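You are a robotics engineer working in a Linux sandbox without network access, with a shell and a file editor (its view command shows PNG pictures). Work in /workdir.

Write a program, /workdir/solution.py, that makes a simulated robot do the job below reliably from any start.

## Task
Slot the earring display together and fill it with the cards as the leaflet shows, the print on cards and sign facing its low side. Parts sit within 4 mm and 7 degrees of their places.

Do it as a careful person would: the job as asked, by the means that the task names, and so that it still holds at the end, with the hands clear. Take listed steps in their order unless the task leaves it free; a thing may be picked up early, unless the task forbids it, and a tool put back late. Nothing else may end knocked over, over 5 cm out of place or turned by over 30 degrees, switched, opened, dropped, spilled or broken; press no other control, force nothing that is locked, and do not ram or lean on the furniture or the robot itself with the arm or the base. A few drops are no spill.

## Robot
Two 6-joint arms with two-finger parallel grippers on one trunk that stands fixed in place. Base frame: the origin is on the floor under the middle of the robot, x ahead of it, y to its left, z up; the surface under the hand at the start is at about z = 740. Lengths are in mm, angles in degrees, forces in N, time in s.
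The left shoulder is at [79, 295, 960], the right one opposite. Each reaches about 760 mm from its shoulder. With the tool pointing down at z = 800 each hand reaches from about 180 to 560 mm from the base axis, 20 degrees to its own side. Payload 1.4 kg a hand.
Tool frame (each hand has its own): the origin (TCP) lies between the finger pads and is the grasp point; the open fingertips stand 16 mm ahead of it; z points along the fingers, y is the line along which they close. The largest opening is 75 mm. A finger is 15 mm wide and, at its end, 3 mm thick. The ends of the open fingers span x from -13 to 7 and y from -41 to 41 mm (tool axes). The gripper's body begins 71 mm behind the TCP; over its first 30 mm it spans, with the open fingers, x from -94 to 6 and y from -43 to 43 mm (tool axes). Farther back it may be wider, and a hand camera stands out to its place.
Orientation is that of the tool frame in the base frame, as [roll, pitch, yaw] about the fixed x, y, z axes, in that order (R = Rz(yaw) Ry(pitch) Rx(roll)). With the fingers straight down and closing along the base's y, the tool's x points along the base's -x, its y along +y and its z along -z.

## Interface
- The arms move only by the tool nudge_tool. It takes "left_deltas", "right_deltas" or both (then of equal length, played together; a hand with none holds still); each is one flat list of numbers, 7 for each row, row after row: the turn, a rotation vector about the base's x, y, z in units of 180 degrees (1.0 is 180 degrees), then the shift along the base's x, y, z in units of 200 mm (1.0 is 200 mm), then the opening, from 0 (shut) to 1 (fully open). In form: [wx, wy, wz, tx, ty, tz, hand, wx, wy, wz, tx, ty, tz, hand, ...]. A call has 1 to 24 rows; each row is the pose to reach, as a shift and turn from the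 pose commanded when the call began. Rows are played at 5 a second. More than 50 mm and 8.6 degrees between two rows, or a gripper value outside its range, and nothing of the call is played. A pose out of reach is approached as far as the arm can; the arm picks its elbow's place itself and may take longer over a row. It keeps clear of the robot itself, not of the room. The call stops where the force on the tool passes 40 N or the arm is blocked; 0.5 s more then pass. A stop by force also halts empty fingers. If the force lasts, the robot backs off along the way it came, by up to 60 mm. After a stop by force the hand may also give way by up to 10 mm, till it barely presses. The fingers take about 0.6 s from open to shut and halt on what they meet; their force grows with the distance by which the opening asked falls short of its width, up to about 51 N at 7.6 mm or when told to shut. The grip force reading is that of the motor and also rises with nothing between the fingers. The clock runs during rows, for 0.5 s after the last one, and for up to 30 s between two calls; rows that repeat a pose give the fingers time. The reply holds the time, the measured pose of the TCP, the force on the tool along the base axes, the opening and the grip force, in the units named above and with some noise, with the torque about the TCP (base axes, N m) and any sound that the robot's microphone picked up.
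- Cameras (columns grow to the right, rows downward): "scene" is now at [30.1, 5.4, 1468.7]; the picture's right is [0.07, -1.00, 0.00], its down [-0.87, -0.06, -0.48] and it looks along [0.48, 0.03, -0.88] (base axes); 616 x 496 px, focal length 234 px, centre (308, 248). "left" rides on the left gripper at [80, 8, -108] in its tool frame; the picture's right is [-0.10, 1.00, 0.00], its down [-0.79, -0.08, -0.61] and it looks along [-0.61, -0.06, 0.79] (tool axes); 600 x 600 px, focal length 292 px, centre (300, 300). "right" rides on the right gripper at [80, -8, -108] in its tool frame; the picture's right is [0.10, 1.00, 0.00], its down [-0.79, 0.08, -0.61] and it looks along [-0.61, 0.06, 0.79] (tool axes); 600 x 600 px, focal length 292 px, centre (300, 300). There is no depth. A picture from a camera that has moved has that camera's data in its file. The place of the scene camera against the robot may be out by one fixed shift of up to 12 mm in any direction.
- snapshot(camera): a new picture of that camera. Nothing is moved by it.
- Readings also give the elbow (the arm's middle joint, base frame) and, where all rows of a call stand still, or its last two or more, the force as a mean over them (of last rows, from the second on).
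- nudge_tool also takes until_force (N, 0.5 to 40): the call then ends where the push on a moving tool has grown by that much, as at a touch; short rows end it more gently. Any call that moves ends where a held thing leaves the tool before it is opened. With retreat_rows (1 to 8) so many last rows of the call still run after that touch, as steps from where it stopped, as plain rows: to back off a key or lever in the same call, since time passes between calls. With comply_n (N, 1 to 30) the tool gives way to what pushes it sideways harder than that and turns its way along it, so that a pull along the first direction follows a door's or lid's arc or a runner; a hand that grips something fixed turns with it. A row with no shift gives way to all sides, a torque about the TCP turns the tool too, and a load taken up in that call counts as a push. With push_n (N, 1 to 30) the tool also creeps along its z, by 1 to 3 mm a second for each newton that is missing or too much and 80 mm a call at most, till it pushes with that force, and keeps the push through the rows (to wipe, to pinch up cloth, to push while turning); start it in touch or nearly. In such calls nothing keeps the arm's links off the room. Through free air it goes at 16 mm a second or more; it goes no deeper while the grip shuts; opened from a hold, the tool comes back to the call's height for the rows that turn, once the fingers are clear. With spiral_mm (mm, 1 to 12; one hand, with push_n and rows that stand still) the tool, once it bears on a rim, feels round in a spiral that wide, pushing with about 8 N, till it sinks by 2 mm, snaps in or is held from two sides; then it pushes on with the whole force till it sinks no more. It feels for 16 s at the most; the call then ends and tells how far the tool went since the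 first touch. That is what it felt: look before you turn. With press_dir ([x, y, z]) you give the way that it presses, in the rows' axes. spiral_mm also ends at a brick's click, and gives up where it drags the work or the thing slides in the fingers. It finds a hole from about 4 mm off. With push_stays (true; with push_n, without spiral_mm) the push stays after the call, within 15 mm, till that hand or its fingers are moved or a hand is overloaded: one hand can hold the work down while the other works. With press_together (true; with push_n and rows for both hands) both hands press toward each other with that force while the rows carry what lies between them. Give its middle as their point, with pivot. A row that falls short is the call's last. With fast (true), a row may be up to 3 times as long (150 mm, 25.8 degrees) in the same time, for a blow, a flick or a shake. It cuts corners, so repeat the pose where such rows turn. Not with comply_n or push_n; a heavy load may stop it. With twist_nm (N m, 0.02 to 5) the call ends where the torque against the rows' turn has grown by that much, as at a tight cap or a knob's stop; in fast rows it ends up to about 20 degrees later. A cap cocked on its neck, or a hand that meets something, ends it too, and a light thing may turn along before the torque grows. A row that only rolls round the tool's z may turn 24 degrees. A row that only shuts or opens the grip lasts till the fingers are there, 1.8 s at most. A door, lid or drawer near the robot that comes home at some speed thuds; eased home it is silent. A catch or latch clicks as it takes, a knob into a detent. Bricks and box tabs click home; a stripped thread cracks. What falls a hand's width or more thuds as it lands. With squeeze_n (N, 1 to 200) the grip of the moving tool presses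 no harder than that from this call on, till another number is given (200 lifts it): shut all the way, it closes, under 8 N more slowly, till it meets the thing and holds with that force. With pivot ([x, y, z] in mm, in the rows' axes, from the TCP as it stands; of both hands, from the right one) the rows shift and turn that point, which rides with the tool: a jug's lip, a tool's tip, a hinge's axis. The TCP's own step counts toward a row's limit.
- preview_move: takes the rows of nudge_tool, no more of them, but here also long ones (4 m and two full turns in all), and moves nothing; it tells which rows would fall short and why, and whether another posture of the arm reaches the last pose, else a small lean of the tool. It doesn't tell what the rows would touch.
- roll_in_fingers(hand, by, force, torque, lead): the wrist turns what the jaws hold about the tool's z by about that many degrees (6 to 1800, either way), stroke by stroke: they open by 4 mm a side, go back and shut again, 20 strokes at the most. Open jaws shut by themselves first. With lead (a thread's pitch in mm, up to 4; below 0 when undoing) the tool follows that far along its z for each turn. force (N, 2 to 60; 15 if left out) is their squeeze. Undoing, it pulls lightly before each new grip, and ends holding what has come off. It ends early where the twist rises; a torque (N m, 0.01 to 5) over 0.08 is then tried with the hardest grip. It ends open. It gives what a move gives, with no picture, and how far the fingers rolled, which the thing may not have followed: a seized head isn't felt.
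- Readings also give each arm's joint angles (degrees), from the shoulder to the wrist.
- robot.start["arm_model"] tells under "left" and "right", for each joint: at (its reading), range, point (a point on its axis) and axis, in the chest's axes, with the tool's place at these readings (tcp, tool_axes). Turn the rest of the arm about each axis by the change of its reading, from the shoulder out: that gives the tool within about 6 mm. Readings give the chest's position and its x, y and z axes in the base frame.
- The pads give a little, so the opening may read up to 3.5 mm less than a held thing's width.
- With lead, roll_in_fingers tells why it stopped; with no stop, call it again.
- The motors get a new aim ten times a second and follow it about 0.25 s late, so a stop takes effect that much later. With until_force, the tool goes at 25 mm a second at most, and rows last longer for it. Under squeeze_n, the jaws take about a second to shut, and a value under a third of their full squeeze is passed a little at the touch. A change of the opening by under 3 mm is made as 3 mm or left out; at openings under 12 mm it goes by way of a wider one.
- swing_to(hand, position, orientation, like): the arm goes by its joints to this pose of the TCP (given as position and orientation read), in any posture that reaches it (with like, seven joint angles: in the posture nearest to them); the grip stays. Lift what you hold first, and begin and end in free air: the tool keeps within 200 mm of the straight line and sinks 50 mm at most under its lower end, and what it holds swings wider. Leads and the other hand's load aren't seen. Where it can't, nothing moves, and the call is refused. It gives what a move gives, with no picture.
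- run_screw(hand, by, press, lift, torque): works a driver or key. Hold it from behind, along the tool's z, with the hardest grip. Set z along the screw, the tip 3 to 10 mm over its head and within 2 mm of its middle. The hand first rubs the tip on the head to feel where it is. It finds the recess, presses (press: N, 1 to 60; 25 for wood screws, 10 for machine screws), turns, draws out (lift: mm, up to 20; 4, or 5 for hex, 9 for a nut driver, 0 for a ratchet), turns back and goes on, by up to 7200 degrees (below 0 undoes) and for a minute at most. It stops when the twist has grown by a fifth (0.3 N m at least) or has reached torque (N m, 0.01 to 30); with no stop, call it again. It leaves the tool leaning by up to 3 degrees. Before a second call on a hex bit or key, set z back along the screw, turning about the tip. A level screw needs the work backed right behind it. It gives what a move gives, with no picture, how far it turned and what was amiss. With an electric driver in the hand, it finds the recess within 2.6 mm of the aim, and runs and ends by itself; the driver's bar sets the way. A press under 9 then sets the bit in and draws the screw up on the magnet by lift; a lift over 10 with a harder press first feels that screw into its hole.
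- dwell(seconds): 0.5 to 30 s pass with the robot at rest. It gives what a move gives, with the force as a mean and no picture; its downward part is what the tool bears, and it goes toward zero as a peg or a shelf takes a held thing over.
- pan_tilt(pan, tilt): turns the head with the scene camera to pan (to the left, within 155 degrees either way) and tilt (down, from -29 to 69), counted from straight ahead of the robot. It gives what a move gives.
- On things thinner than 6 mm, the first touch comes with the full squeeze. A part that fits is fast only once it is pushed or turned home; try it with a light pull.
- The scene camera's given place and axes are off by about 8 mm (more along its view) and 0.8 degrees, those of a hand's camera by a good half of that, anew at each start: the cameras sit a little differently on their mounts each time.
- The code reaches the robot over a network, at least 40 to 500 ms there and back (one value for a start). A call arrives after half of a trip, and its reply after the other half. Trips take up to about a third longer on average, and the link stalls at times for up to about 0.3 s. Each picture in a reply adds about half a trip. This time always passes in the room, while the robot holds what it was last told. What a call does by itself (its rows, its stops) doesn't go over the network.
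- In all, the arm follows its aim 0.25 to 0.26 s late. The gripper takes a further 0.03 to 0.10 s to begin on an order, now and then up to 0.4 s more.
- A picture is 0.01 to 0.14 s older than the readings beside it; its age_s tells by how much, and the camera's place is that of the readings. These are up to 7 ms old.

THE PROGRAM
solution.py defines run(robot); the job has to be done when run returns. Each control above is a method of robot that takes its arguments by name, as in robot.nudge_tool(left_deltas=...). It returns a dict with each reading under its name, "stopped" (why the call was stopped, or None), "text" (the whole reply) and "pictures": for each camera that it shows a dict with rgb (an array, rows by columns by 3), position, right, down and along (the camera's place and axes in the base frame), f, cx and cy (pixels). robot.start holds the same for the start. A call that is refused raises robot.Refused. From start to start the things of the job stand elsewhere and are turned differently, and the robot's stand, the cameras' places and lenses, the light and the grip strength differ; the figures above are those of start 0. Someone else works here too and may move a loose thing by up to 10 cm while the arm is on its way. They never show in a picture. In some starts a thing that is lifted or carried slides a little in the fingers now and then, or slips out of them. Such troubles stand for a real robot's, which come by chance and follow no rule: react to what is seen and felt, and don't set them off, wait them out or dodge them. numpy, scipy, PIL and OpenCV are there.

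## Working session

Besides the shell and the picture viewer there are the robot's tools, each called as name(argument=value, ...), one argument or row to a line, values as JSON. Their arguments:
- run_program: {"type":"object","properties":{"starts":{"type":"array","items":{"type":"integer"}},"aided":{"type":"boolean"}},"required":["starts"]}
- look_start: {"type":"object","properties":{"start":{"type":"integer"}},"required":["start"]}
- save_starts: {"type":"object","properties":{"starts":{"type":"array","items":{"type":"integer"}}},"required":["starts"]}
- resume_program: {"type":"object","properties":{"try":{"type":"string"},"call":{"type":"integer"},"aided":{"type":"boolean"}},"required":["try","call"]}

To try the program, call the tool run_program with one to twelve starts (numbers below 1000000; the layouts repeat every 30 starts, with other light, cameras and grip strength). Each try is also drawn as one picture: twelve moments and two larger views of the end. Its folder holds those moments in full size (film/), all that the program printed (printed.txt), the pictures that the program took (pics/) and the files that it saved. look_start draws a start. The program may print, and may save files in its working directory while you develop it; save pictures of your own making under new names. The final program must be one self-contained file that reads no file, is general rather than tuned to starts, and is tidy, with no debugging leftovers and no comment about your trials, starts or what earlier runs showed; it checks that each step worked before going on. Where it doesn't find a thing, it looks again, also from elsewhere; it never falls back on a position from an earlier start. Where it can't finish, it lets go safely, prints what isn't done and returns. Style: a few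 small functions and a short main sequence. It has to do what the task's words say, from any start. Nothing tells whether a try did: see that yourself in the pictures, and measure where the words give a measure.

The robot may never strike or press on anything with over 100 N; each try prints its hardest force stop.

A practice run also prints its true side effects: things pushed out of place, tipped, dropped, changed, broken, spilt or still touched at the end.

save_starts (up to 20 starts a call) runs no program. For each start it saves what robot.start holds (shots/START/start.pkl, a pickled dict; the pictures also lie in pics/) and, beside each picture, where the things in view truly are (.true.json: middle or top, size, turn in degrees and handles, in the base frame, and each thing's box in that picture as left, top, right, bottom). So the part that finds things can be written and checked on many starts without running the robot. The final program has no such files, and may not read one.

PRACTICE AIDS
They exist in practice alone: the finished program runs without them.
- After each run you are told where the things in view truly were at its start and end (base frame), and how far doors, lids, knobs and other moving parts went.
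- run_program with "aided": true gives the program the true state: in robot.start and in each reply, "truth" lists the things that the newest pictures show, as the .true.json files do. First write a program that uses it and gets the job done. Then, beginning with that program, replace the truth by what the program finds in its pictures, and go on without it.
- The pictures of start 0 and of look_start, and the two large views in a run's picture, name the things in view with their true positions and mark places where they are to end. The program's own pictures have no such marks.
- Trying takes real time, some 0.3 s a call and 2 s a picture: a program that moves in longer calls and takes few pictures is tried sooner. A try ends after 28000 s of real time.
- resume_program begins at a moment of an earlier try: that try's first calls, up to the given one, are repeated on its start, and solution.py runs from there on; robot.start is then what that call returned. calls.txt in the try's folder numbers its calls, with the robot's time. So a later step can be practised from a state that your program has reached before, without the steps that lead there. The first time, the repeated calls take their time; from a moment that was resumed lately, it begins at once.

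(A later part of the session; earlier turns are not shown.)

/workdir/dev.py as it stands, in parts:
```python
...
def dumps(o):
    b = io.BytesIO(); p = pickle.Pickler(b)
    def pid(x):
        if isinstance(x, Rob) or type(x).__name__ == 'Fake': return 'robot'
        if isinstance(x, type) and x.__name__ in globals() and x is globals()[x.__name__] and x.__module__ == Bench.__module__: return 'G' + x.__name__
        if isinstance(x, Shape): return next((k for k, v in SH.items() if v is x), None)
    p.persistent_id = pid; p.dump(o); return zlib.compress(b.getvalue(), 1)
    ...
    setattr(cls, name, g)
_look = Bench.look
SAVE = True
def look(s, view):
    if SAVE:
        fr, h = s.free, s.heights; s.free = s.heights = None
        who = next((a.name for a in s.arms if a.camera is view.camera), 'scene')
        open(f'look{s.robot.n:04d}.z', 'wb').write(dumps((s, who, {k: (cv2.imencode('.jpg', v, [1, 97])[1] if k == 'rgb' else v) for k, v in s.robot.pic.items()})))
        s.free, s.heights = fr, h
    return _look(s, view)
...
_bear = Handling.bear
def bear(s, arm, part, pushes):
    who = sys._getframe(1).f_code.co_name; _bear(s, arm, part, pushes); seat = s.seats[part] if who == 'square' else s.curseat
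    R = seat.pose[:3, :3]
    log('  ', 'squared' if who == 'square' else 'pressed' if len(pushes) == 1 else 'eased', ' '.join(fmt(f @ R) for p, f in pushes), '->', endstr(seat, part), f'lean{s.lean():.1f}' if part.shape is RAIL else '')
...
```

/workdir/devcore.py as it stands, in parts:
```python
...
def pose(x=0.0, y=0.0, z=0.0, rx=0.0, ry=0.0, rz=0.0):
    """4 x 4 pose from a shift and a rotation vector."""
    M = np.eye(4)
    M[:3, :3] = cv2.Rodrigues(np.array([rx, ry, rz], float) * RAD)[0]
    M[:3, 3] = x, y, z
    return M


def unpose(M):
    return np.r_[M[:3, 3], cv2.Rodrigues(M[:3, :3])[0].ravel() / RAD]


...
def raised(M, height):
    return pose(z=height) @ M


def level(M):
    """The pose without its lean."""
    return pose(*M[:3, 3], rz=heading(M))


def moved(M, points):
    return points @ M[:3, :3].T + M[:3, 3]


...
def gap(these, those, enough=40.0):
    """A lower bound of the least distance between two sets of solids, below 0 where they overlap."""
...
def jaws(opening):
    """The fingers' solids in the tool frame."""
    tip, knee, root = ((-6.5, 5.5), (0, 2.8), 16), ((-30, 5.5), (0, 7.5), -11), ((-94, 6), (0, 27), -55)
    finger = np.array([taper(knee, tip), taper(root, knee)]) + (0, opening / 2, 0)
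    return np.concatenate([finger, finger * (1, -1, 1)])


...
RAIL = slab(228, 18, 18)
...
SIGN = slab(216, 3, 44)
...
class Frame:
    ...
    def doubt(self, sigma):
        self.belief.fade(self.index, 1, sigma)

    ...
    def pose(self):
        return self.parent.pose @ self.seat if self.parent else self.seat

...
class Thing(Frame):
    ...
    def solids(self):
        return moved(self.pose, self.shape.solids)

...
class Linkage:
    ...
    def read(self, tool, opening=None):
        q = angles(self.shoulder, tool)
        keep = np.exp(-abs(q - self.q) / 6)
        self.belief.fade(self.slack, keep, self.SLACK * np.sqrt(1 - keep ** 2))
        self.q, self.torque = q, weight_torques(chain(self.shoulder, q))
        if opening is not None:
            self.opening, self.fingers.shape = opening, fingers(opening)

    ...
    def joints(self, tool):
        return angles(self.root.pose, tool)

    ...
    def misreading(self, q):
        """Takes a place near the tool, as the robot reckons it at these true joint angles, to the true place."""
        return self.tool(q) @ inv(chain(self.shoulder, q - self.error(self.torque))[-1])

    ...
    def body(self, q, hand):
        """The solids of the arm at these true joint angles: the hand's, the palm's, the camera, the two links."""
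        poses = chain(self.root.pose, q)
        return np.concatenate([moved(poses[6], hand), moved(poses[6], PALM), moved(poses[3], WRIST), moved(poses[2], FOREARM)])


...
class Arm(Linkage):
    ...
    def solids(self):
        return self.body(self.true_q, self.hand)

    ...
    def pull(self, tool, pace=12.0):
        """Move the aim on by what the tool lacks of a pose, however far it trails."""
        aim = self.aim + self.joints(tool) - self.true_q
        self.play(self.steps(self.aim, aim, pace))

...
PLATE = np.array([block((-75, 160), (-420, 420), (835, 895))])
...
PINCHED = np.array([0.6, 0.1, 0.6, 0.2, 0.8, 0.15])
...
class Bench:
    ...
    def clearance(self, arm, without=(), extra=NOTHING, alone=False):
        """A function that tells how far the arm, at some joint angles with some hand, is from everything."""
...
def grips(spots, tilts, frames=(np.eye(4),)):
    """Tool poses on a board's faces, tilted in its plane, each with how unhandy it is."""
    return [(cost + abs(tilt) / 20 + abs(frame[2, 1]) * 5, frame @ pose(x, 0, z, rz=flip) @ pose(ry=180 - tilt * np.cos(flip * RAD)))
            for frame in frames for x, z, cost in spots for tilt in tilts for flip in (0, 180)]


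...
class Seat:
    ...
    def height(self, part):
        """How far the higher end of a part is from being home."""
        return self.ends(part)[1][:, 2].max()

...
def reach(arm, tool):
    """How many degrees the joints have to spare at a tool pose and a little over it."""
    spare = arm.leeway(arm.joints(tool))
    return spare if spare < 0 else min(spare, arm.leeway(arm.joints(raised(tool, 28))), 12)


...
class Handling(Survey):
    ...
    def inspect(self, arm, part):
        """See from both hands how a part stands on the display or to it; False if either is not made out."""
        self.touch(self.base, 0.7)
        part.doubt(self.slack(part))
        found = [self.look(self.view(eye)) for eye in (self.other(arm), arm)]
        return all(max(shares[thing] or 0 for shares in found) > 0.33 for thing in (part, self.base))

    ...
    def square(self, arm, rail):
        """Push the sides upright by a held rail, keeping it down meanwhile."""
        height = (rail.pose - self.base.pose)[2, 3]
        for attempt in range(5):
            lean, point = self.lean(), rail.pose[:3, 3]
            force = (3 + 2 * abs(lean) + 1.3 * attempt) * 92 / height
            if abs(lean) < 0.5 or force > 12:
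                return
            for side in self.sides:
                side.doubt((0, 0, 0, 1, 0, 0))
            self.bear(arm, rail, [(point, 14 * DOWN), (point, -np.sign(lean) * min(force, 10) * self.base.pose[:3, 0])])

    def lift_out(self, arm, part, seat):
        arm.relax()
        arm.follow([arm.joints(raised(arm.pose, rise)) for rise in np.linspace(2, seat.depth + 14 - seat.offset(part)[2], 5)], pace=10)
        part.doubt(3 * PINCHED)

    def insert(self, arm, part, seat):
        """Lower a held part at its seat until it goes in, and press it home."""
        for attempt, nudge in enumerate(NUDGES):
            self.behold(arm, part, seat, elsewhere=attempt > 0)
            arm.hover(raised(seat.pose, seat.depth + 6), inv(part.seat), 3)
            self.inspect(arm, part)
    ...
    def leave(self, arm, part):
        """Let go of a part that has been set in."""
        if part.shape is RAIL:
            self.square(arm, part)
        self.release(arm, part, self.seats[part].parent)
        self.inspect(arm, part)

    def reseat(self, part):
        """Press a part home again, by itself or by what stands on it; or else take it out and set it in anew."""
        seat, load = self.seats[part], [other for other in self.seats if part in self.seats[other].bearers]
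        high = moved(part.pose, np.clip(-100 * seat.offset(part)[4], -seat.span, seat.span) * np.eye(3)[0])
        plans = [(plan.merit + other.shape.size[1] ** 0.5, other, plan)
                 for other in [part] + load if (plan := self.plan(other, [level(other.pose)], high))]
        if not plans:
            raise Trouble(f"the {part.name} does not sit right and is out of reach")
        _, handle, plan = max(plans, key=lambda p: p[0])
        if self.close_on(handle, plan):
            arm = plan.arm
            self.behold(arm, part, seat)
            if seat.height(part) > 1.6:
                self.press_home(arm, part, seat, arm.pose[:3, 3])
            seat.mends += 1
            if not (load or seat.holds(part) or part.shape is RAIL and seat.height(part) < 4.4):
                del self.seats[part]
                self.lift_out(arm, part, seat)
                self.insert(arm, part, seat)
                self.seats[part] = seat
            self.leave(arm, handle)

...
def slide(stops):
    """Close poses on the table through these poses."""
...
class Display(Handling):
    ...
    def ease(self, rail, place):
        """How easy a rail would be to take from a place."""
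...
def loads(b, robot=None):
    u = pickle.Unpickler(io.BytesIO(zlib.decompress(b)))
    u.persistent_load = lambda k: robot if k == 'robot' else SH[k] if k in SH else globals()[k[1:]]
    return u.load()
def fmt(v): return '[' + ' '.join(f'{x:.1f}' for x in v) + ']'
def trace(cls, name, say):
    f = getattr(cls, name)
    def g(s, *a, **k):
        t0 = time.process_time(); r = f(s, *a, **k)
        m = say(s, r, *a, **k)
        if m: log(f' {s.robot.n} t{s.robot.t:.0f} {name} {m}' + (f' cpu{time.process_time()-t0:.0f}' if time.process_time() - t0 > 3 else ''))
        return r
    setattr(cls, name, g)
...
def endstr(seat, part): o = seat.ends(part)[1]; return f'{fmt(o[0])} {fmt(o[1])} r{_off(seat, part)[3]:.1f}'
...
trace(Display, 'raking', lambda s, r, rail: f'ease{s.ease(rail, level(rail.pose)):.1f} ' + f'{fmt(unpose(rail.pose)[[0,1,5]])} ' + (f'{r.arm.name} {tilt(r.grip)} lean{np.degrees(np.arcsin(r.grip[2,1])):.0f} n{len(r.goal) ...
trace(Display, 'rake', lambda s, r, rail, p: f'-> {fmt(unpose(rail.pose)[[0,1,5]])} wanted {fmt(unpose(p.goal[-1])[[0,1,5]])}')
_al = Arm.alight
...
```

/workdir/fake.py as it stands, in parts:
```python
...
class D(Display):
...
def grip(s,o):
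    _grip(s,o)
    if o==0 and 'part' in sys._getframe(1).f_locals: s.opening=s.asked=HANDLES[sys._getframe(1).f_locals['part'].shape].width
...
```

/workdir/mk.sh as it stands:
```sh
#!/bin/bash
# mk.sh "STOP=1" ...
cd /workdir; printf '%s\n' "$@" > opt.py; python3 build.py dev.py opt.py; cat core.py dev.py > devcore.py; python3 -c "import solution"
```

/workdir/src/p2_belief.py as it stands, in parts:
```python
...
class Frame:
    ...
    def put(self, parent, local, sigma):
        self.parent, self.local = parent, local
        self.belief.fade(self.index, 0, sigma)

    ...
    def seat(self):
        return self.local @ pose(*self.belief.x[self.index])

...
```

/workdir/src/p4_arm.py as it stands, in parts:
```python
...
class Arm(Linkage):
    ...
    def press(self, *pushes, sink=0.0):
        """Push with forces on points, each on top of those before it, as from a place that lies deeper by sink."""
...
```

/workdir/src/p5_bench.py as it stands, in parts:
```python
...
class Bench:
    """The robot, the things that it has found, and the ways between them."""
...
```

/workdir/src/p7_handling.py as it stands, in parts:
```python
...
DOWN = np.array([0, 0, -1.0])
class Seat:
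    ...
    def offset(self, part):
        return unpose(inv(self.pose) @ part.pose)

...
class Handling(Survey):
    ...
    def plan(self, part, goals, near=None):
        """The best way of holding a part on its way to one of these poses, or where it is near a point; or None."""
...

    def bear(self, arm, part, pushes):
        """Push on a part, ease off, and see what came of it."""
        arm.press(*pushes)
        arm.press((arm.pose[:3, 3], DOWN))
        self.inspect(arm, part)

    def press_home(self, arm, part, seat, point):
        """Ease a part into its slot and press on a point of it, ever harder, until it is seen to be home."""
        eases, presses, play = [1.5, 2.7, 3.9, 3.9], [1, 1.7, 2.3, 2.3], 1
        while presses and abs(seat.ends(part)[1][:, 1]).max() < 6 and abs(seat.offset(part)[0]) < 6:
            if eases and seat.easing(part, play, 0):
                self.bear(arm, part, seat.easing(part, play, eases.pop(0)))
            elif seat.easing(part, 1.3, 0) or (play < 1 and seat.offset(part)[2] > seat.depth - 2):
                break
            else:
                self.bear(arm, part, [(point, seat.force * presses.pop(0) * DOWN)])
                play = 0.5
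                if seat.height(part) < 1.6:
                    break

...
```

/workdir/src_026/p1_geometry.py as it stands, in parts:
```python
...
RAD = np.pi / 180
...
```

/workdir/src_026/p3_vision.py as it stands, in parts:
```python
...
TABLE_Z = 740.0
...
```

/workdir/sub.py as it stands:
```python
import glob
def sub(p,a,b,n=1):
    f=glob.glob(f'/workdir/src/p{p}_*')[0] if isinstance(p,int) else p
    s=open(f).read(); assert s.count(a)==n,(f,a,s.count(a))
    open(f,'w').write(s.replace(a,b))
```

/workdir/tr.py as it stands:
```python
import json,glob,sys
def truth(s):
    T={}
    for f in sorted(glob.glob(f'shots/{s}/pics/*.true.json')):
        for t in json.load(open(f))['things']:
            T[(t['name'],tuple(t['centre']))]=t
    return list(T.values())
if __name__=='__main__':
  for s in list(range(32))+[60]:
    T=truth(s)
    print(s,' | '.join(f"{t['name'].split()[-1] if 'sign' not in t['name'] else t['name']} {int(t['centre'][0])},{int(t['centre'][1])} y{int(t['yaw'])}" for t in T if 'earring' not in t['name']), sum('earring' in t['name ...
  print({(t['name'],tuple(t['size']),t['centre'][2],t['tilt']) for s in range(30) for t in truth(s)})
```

```bash
cd /workdir && python3 - <<'E'
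from sub import sub
sub('dev.py',"open(f'look{s.robot.n:04d}.z', 'wb').write(dumps((s, who, {k: (cv2.imencode('.jpg', v, [1, 97])[1] if k == 'rgb' else v) for k, v in s.robot.pic.items()})))",
"open(f'look{view.n:04d}.z', 'wb').write(dumps((s, who, {k: (cv2.imencode('.jpg', v, [1, 97])[1] if k == 'rgb' else v) for k, v in view.pic.items()})))")
sub('dev.py',"_look = Bench.look\n","""_view = Bench.view
def view(s, arm=None):
    v = _view(s, arm); v.n, v.pic = s.robot.n, s.robot.pic; return v
Bench.view = view
_look = Bench.look
""")
sub('dev.py',"def bear(s, arm, part, pushes):","def bear(s, arm, part, pushes, **k):")
sub('dev.py',"_bear(s, arm, part, pushes)","_bear(s, arm, part, pushes, **k)")
sub(7,'''    def bear(self, arm, part, pushes):
        """Push on a part, ease off, and see what came of it."""
        arm.press(*pushes)''','''    def bear(self, arm, part, pushes, sink=0.0):
        """Push on a part, ease off, and see what came of it."""
        arm.press(*pushes, sink=sink)''')
sub(7,"self.bear(arm, part, [(point, seat.force * presses.pop(0) * DOWN)])","self.bear(arm, part, [(point, seat.force * presses.pop(0) * DOWN)], sink=max(seat.offset(part)[2], 0))")
E
grep -h "squared\|STATE LEAN" runs/026_start{0,4,19}/log.txt | cut -c1-150 | grep -B1 -A1 squared | head -70; grep -A14 "DOWN sign" runs/026_start{0,19}/log.txt -h | grep -v " look " | cut -c1-140
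```

```text
  STATE LEAN-0.4 side h1.6 x-0.4 r-0.7; side h0.8 x-0.1 r-0.2;
   squared [-0.0 0.0 -14.0] [7.8 0.0 -0.0] -> [-1.2 0.1 -0.3] [0.4 1.0 0.3] r-1.5 lean-1.8
   squared [-0.0 0.0 -14.0] [7.7 0.0 -0.0] -> [-1.3 0.1 -0.3] [0.6 0.9 0.1] r-1.8 lean-1.3
   squared [-0.0 0.0 -14.0] [8.0 0.0 -0.0] -> [-1.5 0.0 -0.1] [0.6 1.0 0.1] r-1.8 lean-1.0
   squared [-0.0 0.0 -14.0] [8.8 0.0 -0.0] -> [-1.6 0.0 -0.0] [0.6 0.9 0.2] r-2.0 lean-0.8
   squared [-0.0 0.0 -14.0] [9.5 0.0 -0.0] -> [-1.5 0.2 0.6] [0.5 0.8 0.4] r-2.5 lean-0.3
  STATE LEAN-0.4 side h0.1 x0.1 r0.2; side h0.5 x-0.2 r-0.9; rail h0.0 x0.8 r-2.2;
   squared [0.0 0.0 -14.0] [-7.4 0.0 -0.0] -> [-0.9 0.0 0.6] [0.7 -0.2 0.2] r-2.2 lean0.6
   squared [0.0 0.0 -14.0] [-8.2 0.0 -0.0] -> [-1.4 -0.1 0.9] [0.3 -0.3 0.1] r-3.1 lean0.7
   squared [0.0 0.0 -14.0] [-10.0 0.0 -0.0] -> [-1.6 -0.3 1.3] [0.0 -0.3 0.4] r-3.8 lean0.6
   squared [0.0 0.0 -14.0] [-10.0 0.0 -0.0] -> [-1.6 -0.4 1.1] [-0.0 -0.5 0.5] r-4.8 lean0.5
  STATE LEAN0.5 side h0.3 x0.4 r1.2; side h0.4 x0.6 r-0.3; rail h-0.1 x-0.2 r-2.0; rail h1.2 x-1.0 r-5.4;
--
  STATE LEAN0.5 side h1.0 x0.6 r0.4; side h1.0 x-0.1 r0.6; rail h0.1 x0.4 r1.0;
   squared [-0.0 0.0 -14.0] [-10.0 -0.0 0.0] -> [-0.5 -1.2 1.8] [0.6 -0.2 0.6] r-0.3 lean1.8
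   squared [-0.0 0.0 -14.0] [-10.0 -0.0 0.0] -> [-0.7 -1.3 2.0] [0.5 -0.2 0.7] r-0.2 lean1.7
  STATE LEAN1.7 side h-0.1 x0.3 r2.2; side h-0.1 x0.1 r1.1; rail h0.9 x0.2 r5.0; rail h0.1 x-0.2 r-0.1;
--
  STATE LEAN-0.3 side h0.8 x0.7 r-0.2; side h0.2 x0.3 r-0.4;
   squared [-0.0 0.0 -14.0] [-6.1 -0.0 0.0] -> [-1.0 -0.2 0.2] [0.4 0.5 -0.3] r-0.1 lean1.0
   squared [-0.0 0.0 -14.0] [-6.2 -0.0 0.0] -> [-0.9 -0.2 -0.0] [0.5 0.5 -0.3] r-0.1 lean0.5
   squared [-0.0 0.0 -14.0] [-6.7 -0.0 0.0] -> [-1.0 -0.2 0.0] [0.4 0.4 -0.4] r-0.0 lean0.3
  STATE LEAN0.4 side h-0.2 x0.0 r1.0; side h0.0 x0.2 r-0.2; rail h0.1 x-0.2 r0.2;
   squared [0.0 0.0 -14.0] [-6.9 0.0 -0.0] -> [-1.0 0.0 0.5] [-0.0 -0.4 1.0] r0.7 lean0.5
   squared [0.0 0.0 -14.0] [-7.9 0.0 -0.0] -> [-1.1 0.1 0.6] [-0.1 -0.3 1.5] r1.0 lean0.5
  STATE LEAN0.6 side h-0.3 x0.0 r1.1; side h-0.4 x-0.0 r0.0; rail h1.5 x-0.1 r0.0; rail h0.2 x-0.4 r0.8;
   DOWN sign [-1.7 0.1 7.8] [-1.7 1.3 7.0] r-0.1
   pressed [-0.0 0.0 -5.0] -> [-0.4 -0.7 1.1] [-0.4 1.2 1.9] r-0.5 
   pressed [-0.0 0.0 -8.5] -> [-4.6 -0.9 0.9] [-4.6 1.5 0.4] r-0.8 
  STATE LEAN0.1 side h0.6 x0.4 r1.0; side h0.8 x-0.4 r-0.9; rail h-0.7 x0.2 r0.4; rail h-0.6 x0.2 r-0.2; rail h-0.4 x0.5 r0.1; gree h-2.5 x-
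 870 t1815 go left n4 q[-74, 8, 106, 36, 37, -40] err[-0.5 1.3 -1.7 2.2 -0.3 -0.5] bias[0.4 0.8 -2.0 1.2 -0.5 0.5]
 874 t1825 go left n3 q[-43, 6, 82, 70, 12, -64] err[-0.1 0.3 -1.2 1.6 -0.1 0.1] bias[0.5 0.9 -1.8 0.8 -0.5 0.4]
--
   DOWN sign [-0.6 0.4 8.8] [-0.6 0.5 7.8] r-0.2
   pressed [-0.0 0.0 -5.0] -> [2.3 -0.3 1.1] [2.3 0.5 3.3] r-0.5 
   pressed [-0.1 0.0 -8.5] -> [-0.2 -0.2 1.3] [-0.2 0.7 1.6] r-0.9 
   pressed [-0.1 0.0 -11.5] -> [-2.5 -0.0 1.4] [-2.5 1.2 -0.3] r-1.3 
  STATE LEAN0.2 side h-0.1 x-0.3 r0.8; side h1.1 x0.2 r-0.4; rail h0.1 x0.2 r-0.1; rail h0.1 x0.2 r-0.2; rail h-0.1 x0.3 r-0.1; sign h1.0 x-
STEP 8 the last check call 914 t 1880.0 real 2487 cpu 347
 915 t1887 go right n3 q[24, 14, 92, 74, 30, -59]
--
   DOWN sign [-3.4 -0.4 7.1] [-3.4 0.2 5.9] r0.5
   pressed [-0.0 0.0 -5.0] -> [-1.2 -0.4 -0.8] [-1.2 0.0 -0.2] r0.0 
  STATE LEAN0.6 side h0.4 x0.7 r1.4; side h0.4 x0.1 r-0.2; rail h-0.5 x-0.0 r0.4; rail h0.0 x-0.1 r0.4; rail h-0.3 x-0.5 r0.2; sign h-0.1 x-
STEP 8 the last check call 763 t 1473.9 real 1808 cpu 206
 765 t1487 go right n2 q[21, -9, 146, -19, 18, -6]
 768 t1494 go right n2 q[25, 1, 120, 42, 19, -17]
  STATE LEAN0.8 side h-0.1 x0.3 r1.4; side h-0.1 x0.1 r0.1; rail h-0.3 x-0.1 r0.3; rail h-0.1 x0.2 r0.3; rail h0.2 x-0.4 r0.2; sign h0.3 x-1
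```

```bash
cd /workdir && python3 - <<'E'
from sub import sub
sub(7,'''        height = (rail.pose - self.base.pose)[2, 3]
        for attempt in range(5):
            lean, point = self.lean(), rail.pose[:3, 3]
            force = (3 + 2 * abs(lean) + 1.3 * attempt) * 92 / height
            if abs(lean) < 0.5 or force > 12:
                return
            for side in self.sides:
                side.doubt((0, 0, 0, 1, 0, 0))
            self.bear(arm, rail, [(point, 14 * DOWN), (point, -np.sign(lean) * min(force, 10) * self.base.pose[:3, 0])])
''','''        for attempt in range(5):
            lean, point = self.lean(), rail.pose[:3, 3]
            if abs(lean) < 0.5:
                return
            for side in self.sides:
                side.doubt((0, 0, 0, 1, 0, 0))
            force = min(3 + 2 * abs(lean) + 1.3 * attempt, 10)
            self.bear(arm, rail, [(point, 14 * DOWN), (point, -np.sign(lean) * force * self.base.pose[:3, 0])])

    def centre(self, arm, seat):
        """Slide the held sign along its notches to the middle."""
        for _ in range(6):
            off = seat.offset(self.sign)[0]
            if abs(off) < 1.2:
                return
            arm.pull(pose(*-off * seat.pose[:3, 0], 0, 0, 0) @ raised(arm.pose, -0.5), pace=3)
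            self.sign.doubt(PINCHED)
            self.inspect(arm, self.sign)
''')
sub(7,"pose(*-off * seat.pose[:3, 0], 0, 0, 0)","pose(*-off * seat.pose[:3, 0])")
sub(7,"            self.sign.doubt(PINCHED)\n","")
sub(7,'''        if part.shape is RAIL:
            self.square(arm, part)
''','''        if part is self.rails[0]:
            self.square(arm, part)
        if part is self.sign:
            self.centre(arm, self.seats[part])
''')
sub(7,"part.shape is RAIL and seat.height(part) < 4.4):","part.shape in (RAIL, SIGN) and seat.height(part) < 4.4):")
sub(7,'''upright by a held rail,''','''upright by the held top rail,''')
sub('dev.py',"trace(Display, 'rake',","trace(Handling, 'centre', lambda s, r, arm, seat: endstr(seat, s.sign))\ntrace(Display, 'rake',")
E
./mk.sh "STOP=99"; ls runs/026_start13/*.z | grep ck; grep -i "raking\|TROUBLE\|locate rail" runs/026_start13/log.txt | cut -c1-140 | head -12; cat > t13.py <<'E'
from devcore import *
import devcore,glob
devcore.LOGF=open('/dev/null','w')
class R: n=0;t=0
d,k,n=loads(open('runs/026_start13/ck01.z','rb').read(),R())
for r in d.rails: print(fmt(unpose(r.pose)))
rail=min(d.rails,key=lambda r:r.pose[0,3]);here=level(rail.pose)
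if here[0,1]<0: here=here@pose(rz=180)
for arm in d.arms:
  clear=d.clearance(arm,[rail],alone=True)
  for lean in (20,33,46,55,62):
   for over in (12,7,3):
    best=(-99,)
    for cost,h in grips([(x,16-over,0) for x in (0,-25,25,-50,50)],(0,-20,20,-35,35),[pose(0,-9,18,rx=-lean)@pose(y=-4)]):
        q=arm.joints(here@h);b=arm.body(q,jaws(0))
        t=(min(reach(arm,here@h),clear(q,jaws(0))),reach(arm,here@h),clear(q,jaws(0)),gap(b[:-2],moved(arm.misreading(q),PLATE),50),b[...,2].min()-740)
        best=max(best,t)
    print(arm.name,lean,over,fmt(best))
E
python3 t13.py
```

```text
runs/026_start13/ck01.z
runs/026_start13/ck02.z
runs/026_start13/ck03.z
runs/026_start13/ckfail.z
runs/026_start13/ckr255.z
runs/026_start13/ckr271.z
runs/026_start13/ckr284.z
runs/026_start13/ckr297.z
runs/026_start13/ckr310.z
 5 t14 locate rail True [227.1 272.9 93.9]
 5 t14 locate rail True [392.3 426.3 5.3]
 5 t14 locate rail False [0.0 0.0 90.0]
 30 t88 locate rail False [0.0 0.0 90.0]
 32 t90 locate rail False [0.0 0.0 90.0]
 34 t93 locate rail False [0.0 0.0 90.0]
 37 t104 locate rail True [166.0 -52.0 91.1]
 41 t116 raking ease12.5 [230.1 275.7 93.6] None
 41 t116 raking ease13.0 [395.6 429.5 5.1] None
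 41 t116 raking ease-9.0 [166.0 -52.0 91.1] None cpu27
 255 t502 raking ease-9.0 [167.2 -50.6 90.9] None cpu18
  TROUBLE there is no room to put a rail aside
[230.1 275.7 740.5 0.0 0.0 93.6]
[395.6 429.5 740.4 0.0 0.0 5.1]
[166.0 -52.0 740.5 0.0 0.0 91.1]
left 20 12 [-27.5 5.8 -27.5 -23.1 6.4]
left 20 7 [-32.2 12.0 -32.2 -26.6 11.1]
left 20 3 [-33.1 -2.2 -33.1 -30.7 14.9]
left 33 12 [-17.2 12.0 -17.2 -15.2 9.1]
left 33 7 [-14.4 12.0 -14.4 -12.4 13.2]
left 33 3 [-12.2 12.0 -12.2 -10.2 16.6]
left 46 12 [-10.6 12.0 -10.6 -8.2 10.4]
left 46 7 [-7.9 12.0 -7.9 -5.9 14.3]
left 46 3 [-5.0 12.0 -5.0 -3.0 17.1]
left 55 12 [-2.2 12.0 -2.2 -0.2 12.0]
left 55 7 [-0.9 10.6 -0.9 19.3 15.4]
left 55 3 [0.6 9.6 0.6 22.6 17.7]
left 62 12 [0.9 12.0 0.9 6.3 11.0]
left 62 7 [1.1 12.0 1.1 4.1 13.3]
left 62 3 [1.5 12.0 1.5 4.6 15.2]
right 20 12 [-23.6 -4.8 -23.6 -21.6 5.0]
right 20 7 [-28.1 -4.4 -28.1 -26.1 9.7]
right 20 3 [-27.6 -17.1 -27.6 -25.6 16.1]
right 33 12 [-11.7 -8.6 -11.7 -9.7 9.1]
right 33 7 [-8.9 -8.2 -8.9 -6.9 13.2]
right 33 3 [-7.8 -7.8 -6.7 -4.7 16.6]
right 46 12 [-0.1 -0.1 6.7 8.7 11.0]
right 46 7 [0.3 0.3 10.4 12.4 14.5]
right 46 3 [0.6 12.0 0.6 2.6 16.6]
right 55 12 [10.9 12.0 10.9 17.3 12.6]
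right 55 7 [10.9 12.0 10.9 20.5 15.4]
right 55 3 [10.9 12.0 10.9 23.8 17.7]
right 62 12 [7.0 7.0 13.8 27.9 13.8]
right 62 7 [7.3 7.3 16.1 32.4 16.1]
right 62 3 [7.6 7.6 18.0 35.9 18.0]
```

```bash
cd /workdir && python3 - <<'E'
from sub import sub
sub(8,"for over in (12, 7, 3)], (0, -20, 20),","for over in (14, 9, 4)], (0, -20, 20),")
sub(8,"for lean in (20, 33, 46)])","for lean in (20, 33, 46, 55)])")
sub(7,'''                       (0, -15, 15, -28, 28, -40, 40))
                 + grips([(x, 13, 7 + abs(x) / 25) for x in (0, -50, 50)], (0, -25, 25),
                         [pose(z=7.5 + abs(lean) / 6, rx=lean) for lean in (-27, -20, -12, 12, 20, 27)]), 32, 18),''','''                       (0, -15, 15, -28, 28, -40, 40)), 32, 18),''')
sub(7,'''; a stretched arm is not steady there, and a leaning hand is only good on the table."""''','''; a stretched arm is not steady there."""''')
sub(7,"if spare < 0.5 or (abs(plan.grip[2, 1]) > 0.1 and goal[2, 3] > TABLE_Z + 5):","if spare < 0.5:")
sub(7,"handle.width * (1 + abs(grip[2, 1])) + 1.5","handle.width + 1.5")
E
./mk.sh "STOP=99"; time OMP_NUM_THREADS=1 python3 fake.py 7 2 13 22 23 9 | cut -c1-220; grep -h "raking.*n[0-9]\| rake " v/fake{7,2,13,22,23}.txt | cut -c1-170
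```

```text
7 site[385.0 -62.4 -83.1] t320 cpu53 hauls1 aside0 cards0 drawn[0.0 0.0] minJ3 [67, 72, 99, 131] ['the rails: there is no room to put a rail aside']
2 site[412.4 -10.3 -100.6] t356 cpu55 hauls1 aside1 cards0 drawn[0.0 0.0] minJ3 [57, 58, 67, 120] ['the rails: there is no room to put a rail aside']
13 site[391.7 -31.8 -95.0] t1025 cpu72 hauls1 aside0 cards9 drawn[0.0 0.0] minJ3 [62, 63, 65, 67] []
22 site[378.4 -81.5 -101.8] t1027 cpu67 hauls1 aside0 cards9 drawn[0.0 0.0] minJ3 [55, 61, 62, 63] []
23 site[405.5 -102.2 -90.5] t1040 cpu79 hauls1 aside0 cards9 drawn[0.0 0.0] minJ3 [62, 64, 67, 69] []
9 site[384.5 4.9 -96.5] t1058 cpu63 hauls1 aside2 cards9 drawn[0.0 0.0] minJ3 [63, 63, 64, 65] []
 3 t14 raking ease-9.0 [171.0 -57.0 -89.0] right [0.0 -5.8 30.2] tilt-0 flip1 lean33 n6 merit18.3 cost5.7 cpu9
 12 t37 rake -> [226.5 -56.0 -89.0] wanted [226.5 -56.0 -89.0]
 4 t16 raking ease-9.0 [183.0 -130.0 101.0] right [0.0 -10.3 22.3] tilt0 flip0 lean-46 n5 merit19.8 cost4.5 cpu9
 12 t36 rake -> [226.6 -121.5 -79.0] wanted [226.6 -121.5 -79.0]
 4 t15 raking ease-9.0 [198.0 161.0 -91.0] left [0.0 -12.1 21.2] tilt0 flip0 lean-20 n2 merit14.7 cost2.6 cpu7
 12 t34 rake -> [209.1 160.8 -91.0] wanted [209.1 160.8 -91.0]
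 12 t34 raking ease-9.0 [185.0 -142.0 80.0] right [0.0 -11.3 21.9] tilt-0 flip1 lean33 n4 merit20.9 cost3.6 cpu8
 20 t53 rake -> [217.8 -147.8 -100.0] wanted [217.8 -147.8 -100.0]
real	3m46.168s
user	6m31.215s
sys	0m0.458s
```

```bash
cd /workdir && grep -h "raking" v/fake{7,2}.txt | cut -c1-100; cat > t13.py <<'E'
from fake import *
import devcore,glob
devcore.LOGF=open('/dev/null','w')
class R: n=0;t=0
for st in (7,2):
  d=D.__new__(D);d.__dict__=loads(open(f'v/fake{st}.z','rb').read(),R())
  for r in [d.base,d.holder,d.stand]+d.rails: print(r.name,fmt(unpose(r.pose)[[0,1,5]]),r.parent is d.table,end='; ')
  rail=max((r for r in d.rails if r.parent is d.table),key=lambda r:r.pose[0,3]);here=level(rail.pose)
  if here[0,1]>0: here=here@pose(rz=180)
  others=d.solids(rail)
  path = list(itertools.takewhile(lambda place: gap(moved(place, RAIL.solids), others) > 6, slide([here, here @ pose(y=100)])))
  print('\n',len(path),[round(d.ease(rail,p)) for p in path])
  for arm in d.arms:
    clear=d.clearance(arm,[rail],alone=True)
    for lean in (20,33,46,55):
      best=(-99,)
      for cost,h in grips([(x,16-9,0) for x in (0,-25,25,-50,50)],(0,-20,20,-35,35),[pose(0,-9,18,rx=-lean)@pose(y=-4)]):
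        q=arm.joints(here@h);b=arm.body(q,jaws(0))
        t=(min(reach(arm,here@h),clear(q,jaws(0))),reach(arm,here@h),clear(q,jaws(0)),*q,*h[:3,3])
        best=max(best,t)
      print(arm.name,lean,fmt(best))
E
python3 t13.py
```

```text
 3 t12 raking ease13.0 [348.0 231.0 91.0] None
 3 t12 raking ease13.0 [301.0 -72.0 -80.0] None
 3 t12 raking ease-9.0 [690.0 229.0 72.0] None
 3 t12 raking ease13.0 [301.0 -72.0 -80.0] None
 132 t320 raking ease-9.0 [690.0 229.0 72.0] None
 3 t15 raking ease-9.0 [620.0 407.0 82.0] None
 3 t15 raking ease13.0 [352.0 3.0 -88.0] None
 3 t15 raking ease13.0 [398.0 160.0 -90.0] None
 3 t15 raking ease13.0 [352.0 3.0 -88.0] None
 23 t49 raking ease13.0 [398.0 160.0 -90.0] None
 156 t356 raking ease-9.0 [620.0 407.0 82.0] None
base [385.0 -62.4 -83.1] True; card holder [504.7 236.9 -92.0] True; holder of the sides [391.0 -315.0 5.0] True; rail [420.7 -58.1 -83.1] False; rail [377.0 -63.3 -83.1] False; rail [690.0 229.0 72.0] True; 
 5 [-9, -9, -9, -9, -9]
left 20 [-16.6 -16.6 50.0 -11.9 86.2 0.3 71.6 17.8 -83.9 -50.0 -10.4 25.9]
left 33 [11.1 12.0 11.1 -9.2 69.7 53.5 24.1 -4.8 97.4 0.0 -8.5 26.0]
left 46 [12.0 12.0 12.6 5.5 73.1 54.5 8.9 -16.7 -73.2 50.0 -6.7 25.7]
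left 55 [12.0 12.0 13.8 6.3 71.0 66.5 -10.0 -19.7 -75.5 50.0 -5.6 25.3]
right 20 [-54.3 -54.3 29.5 33.7 93.1 -62.5 110.3 7.8 138.1 -50.0 -10.4 25.9]
right 33 [-41.9 -41.9 39.2 35.4 95.0 -41.8 80.2 -0.9 132.3 -50.0 -8.5 26.0]
right 46 [-32.1 -32.1 47.0 36.9 97.7 -25.5 52.9 -8.8 125.1 -50.0 -6.7 25.7]
right 55 [-27.3 -27.3 0.4 37.8 100.0 -17.6 36.4 -13.5 119.2 -50.0 -5.6 25.3]
base [412.4 -10.3 -100.6] True; card holder [500.7 325.7 -90.0] True; holder of the sides [584.0 -238.0 -3.0] True; rail [447.8 -16.9 -100.6] False; rail [404.6 -8.9 -100.6] False; rail [620.0 407.0 82.0] True; 
 0 []
left 20 [9.1 12.0 9.1 16.0 66.9 53.0 34.0 10.5 -67.2 50.0 -10.4 25.9]
left 33 [11.1 12.0 11.1 23.3 67.6 57.2 26.2 -16.4 -63.0 50.0 -8.5 26.0]
left 46 [12.0 12.0 12.6 25.1 62.5 76.3 0.3 -23.1 -65.7 50.0 -6.7 25.7]
left 55 [12.0 12.0 13.8 26.2 62.6 84.4 -16.8 -27.4 -68.7 50.0 -5.6 25.3]
right 20 [-99.0]
right 33 [-88.1 -88.1 -24.1 47.9 94.4 -118.9 157.9 -2.7 134.0 -50.0 -8.5 26.0]
right 46 [-78.6 -78.6 -6.8 49.3 96.7 -103.1 131.7 -10.7 126.5 -50.0 -6.7 25.7]
right 55 [-73.9 -73.9 -6.3 50.1 98.7 -95.1 115.6 -15.5 120.4 -50.0 -5.6 25.3]
```

```bash
cd /workdir && python3 - <<'E'
from sub import sub
sub(7,'''                       (0, -15, 15, -28, 28, -40, 40)), 32, 18),''','''                       (0, -15, 15, -28, 28, -40, 40))
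                 + grips([(x, 13, 7 + abs(x) / 25) for x in (0, -50, 50)], (0, -25, 25),
                         [pose(z=7.5 + abs(lean) / 6, rx=lean) for lean in (-27, -20, -12, 12, 20, 27)]), 32, 18),''')
sub(7,'''def aimed(plan, goal):''','''def settled(grip):
    """A grip once it has shut: leaning fingers roll a rail square to themselves."""
    lean = np.arctan(grip[2, 1] / grip[1, 1]) / RAD if abs(grip[2, 1]) > 0.15 else 0
    return pose(z=9, rx=-lean) @ pose(z=-9) @ grip


def aimed(plan, goal):''')
sub(7,"    tool = goal @ plan.grip\n    spare","    tool = goal @ settled(plan.grip)\n    spare")
sub(7,'''                for place in (plan.goal, here)[:1 if plan.arm.held else 2]:
                    if room > need:
                        room = min(room, way(plan.arm, part, place, place @ plan.grip)[1])''','''                for place, grip in ((plan.goal, settled(plan.grip)), (here, plan.grip))[:1 if plan.arm.held else 2]:
                    if room > need:
                        room = min(room, way(plan.arm, part, place, place @ grip)[1])''')
sub(7,"part.put(arm, inv(grip) @ pose(*off), 1.3 * PINCHED)","part.put(arm, inv(settled(grip)) @ pose(*off), (1.3 + 8 * abs(grip[2, 1])) * PINCHED)")
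E
./mk.sh "STOP=99"; time OMP_NUM_THREADS=1 python3 fake.py 7 2 | cut -c1-220; grep -h "plan rail" v/fake{7,2}.txt | cut -c1-170; grep -B8 -A6 "STOPPED" runs/026_start0/log.txt | cut -c1-170 | head -40
```

```text
7 site[385.0 -62.4 -83.1] t976 cpu67 hauls1 aside1 cards9 drawn[0.0 0.0] minJ3 [54, 60, 64, 67] []
2 site[412.4 -10.3 -100.6] t1003 cpu68 hauls1 aside2 cards9 drawn[0.0 0.0] minJ3 [55, 58, 58, 59] []
 3 t12 plan rail left [0.0 0.0 20.0] tilt0 flip0 lean0
 88 t197 plan rail left [60.0 0.0 20.0] tilt-15 flip1 lean0
 111 t264 plan rail left [-60.0 0.0 20.0] tilt0 flip0 lean0
 132 t320 plan rail left [0.0 5.9 23.6] tilt-0 flip1 lean27
 3 t15 plan rail left [0.0 0.0 20.0] tilt0 flip0 lean0
 23 t49 plan rail left [0.0 0.0 20.0] tilt0 flip0 lean0
 111 t231 plan rail left [0.0 2.7 22.2] tilt25 flip0 lean-12
 135 t301 plan rail left [0.0 0.0 20.0] tilt-0 flip1 lean0
 157 t363 plan rail left [0.0 0.0 20.0] tilt0 flip0 lean0
 64 t205 look left holder91 rail75 rail*92
 66 t210 hover left n1 [-0.1 -0.1 -0.1 -0.2 0.2 0.0]
 71 t216 look left holder92 rail76 rail85
 71 t216 hauling right [-112.0 40.0 29.0] 27/27
 72 t219 go right n1 q[8, 7, 147, 27, 1, -81]
 75 t232 go right n2 q[41, 58, 64, 59, 1, -48]
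 76 t232 look right holder85 base78 rail33
 77 t236 hover right n1 [1.1 -0.6 0.4 -0.1 -0.0 0.1]
   STOPPED 80 stopped in row 1 (right hand): the force on the tool passed its limit at 40 N (the readings are from after the stop); the commanded pose is now the measured
left_position: [356.3, 209.8, 794.1]
left_orientation: [-177.8, 1.6, -121.1]
left_force: [-0.8, -0.8, -0.5]
left_mean force: [0.01, -0.07, -0.69]
left_ft_torque: [0.02, 0.0, -0.02]
left_gripper_width: 32.1
real	1m20.755s
user	2m16.987s
sys	0m0.306s
```

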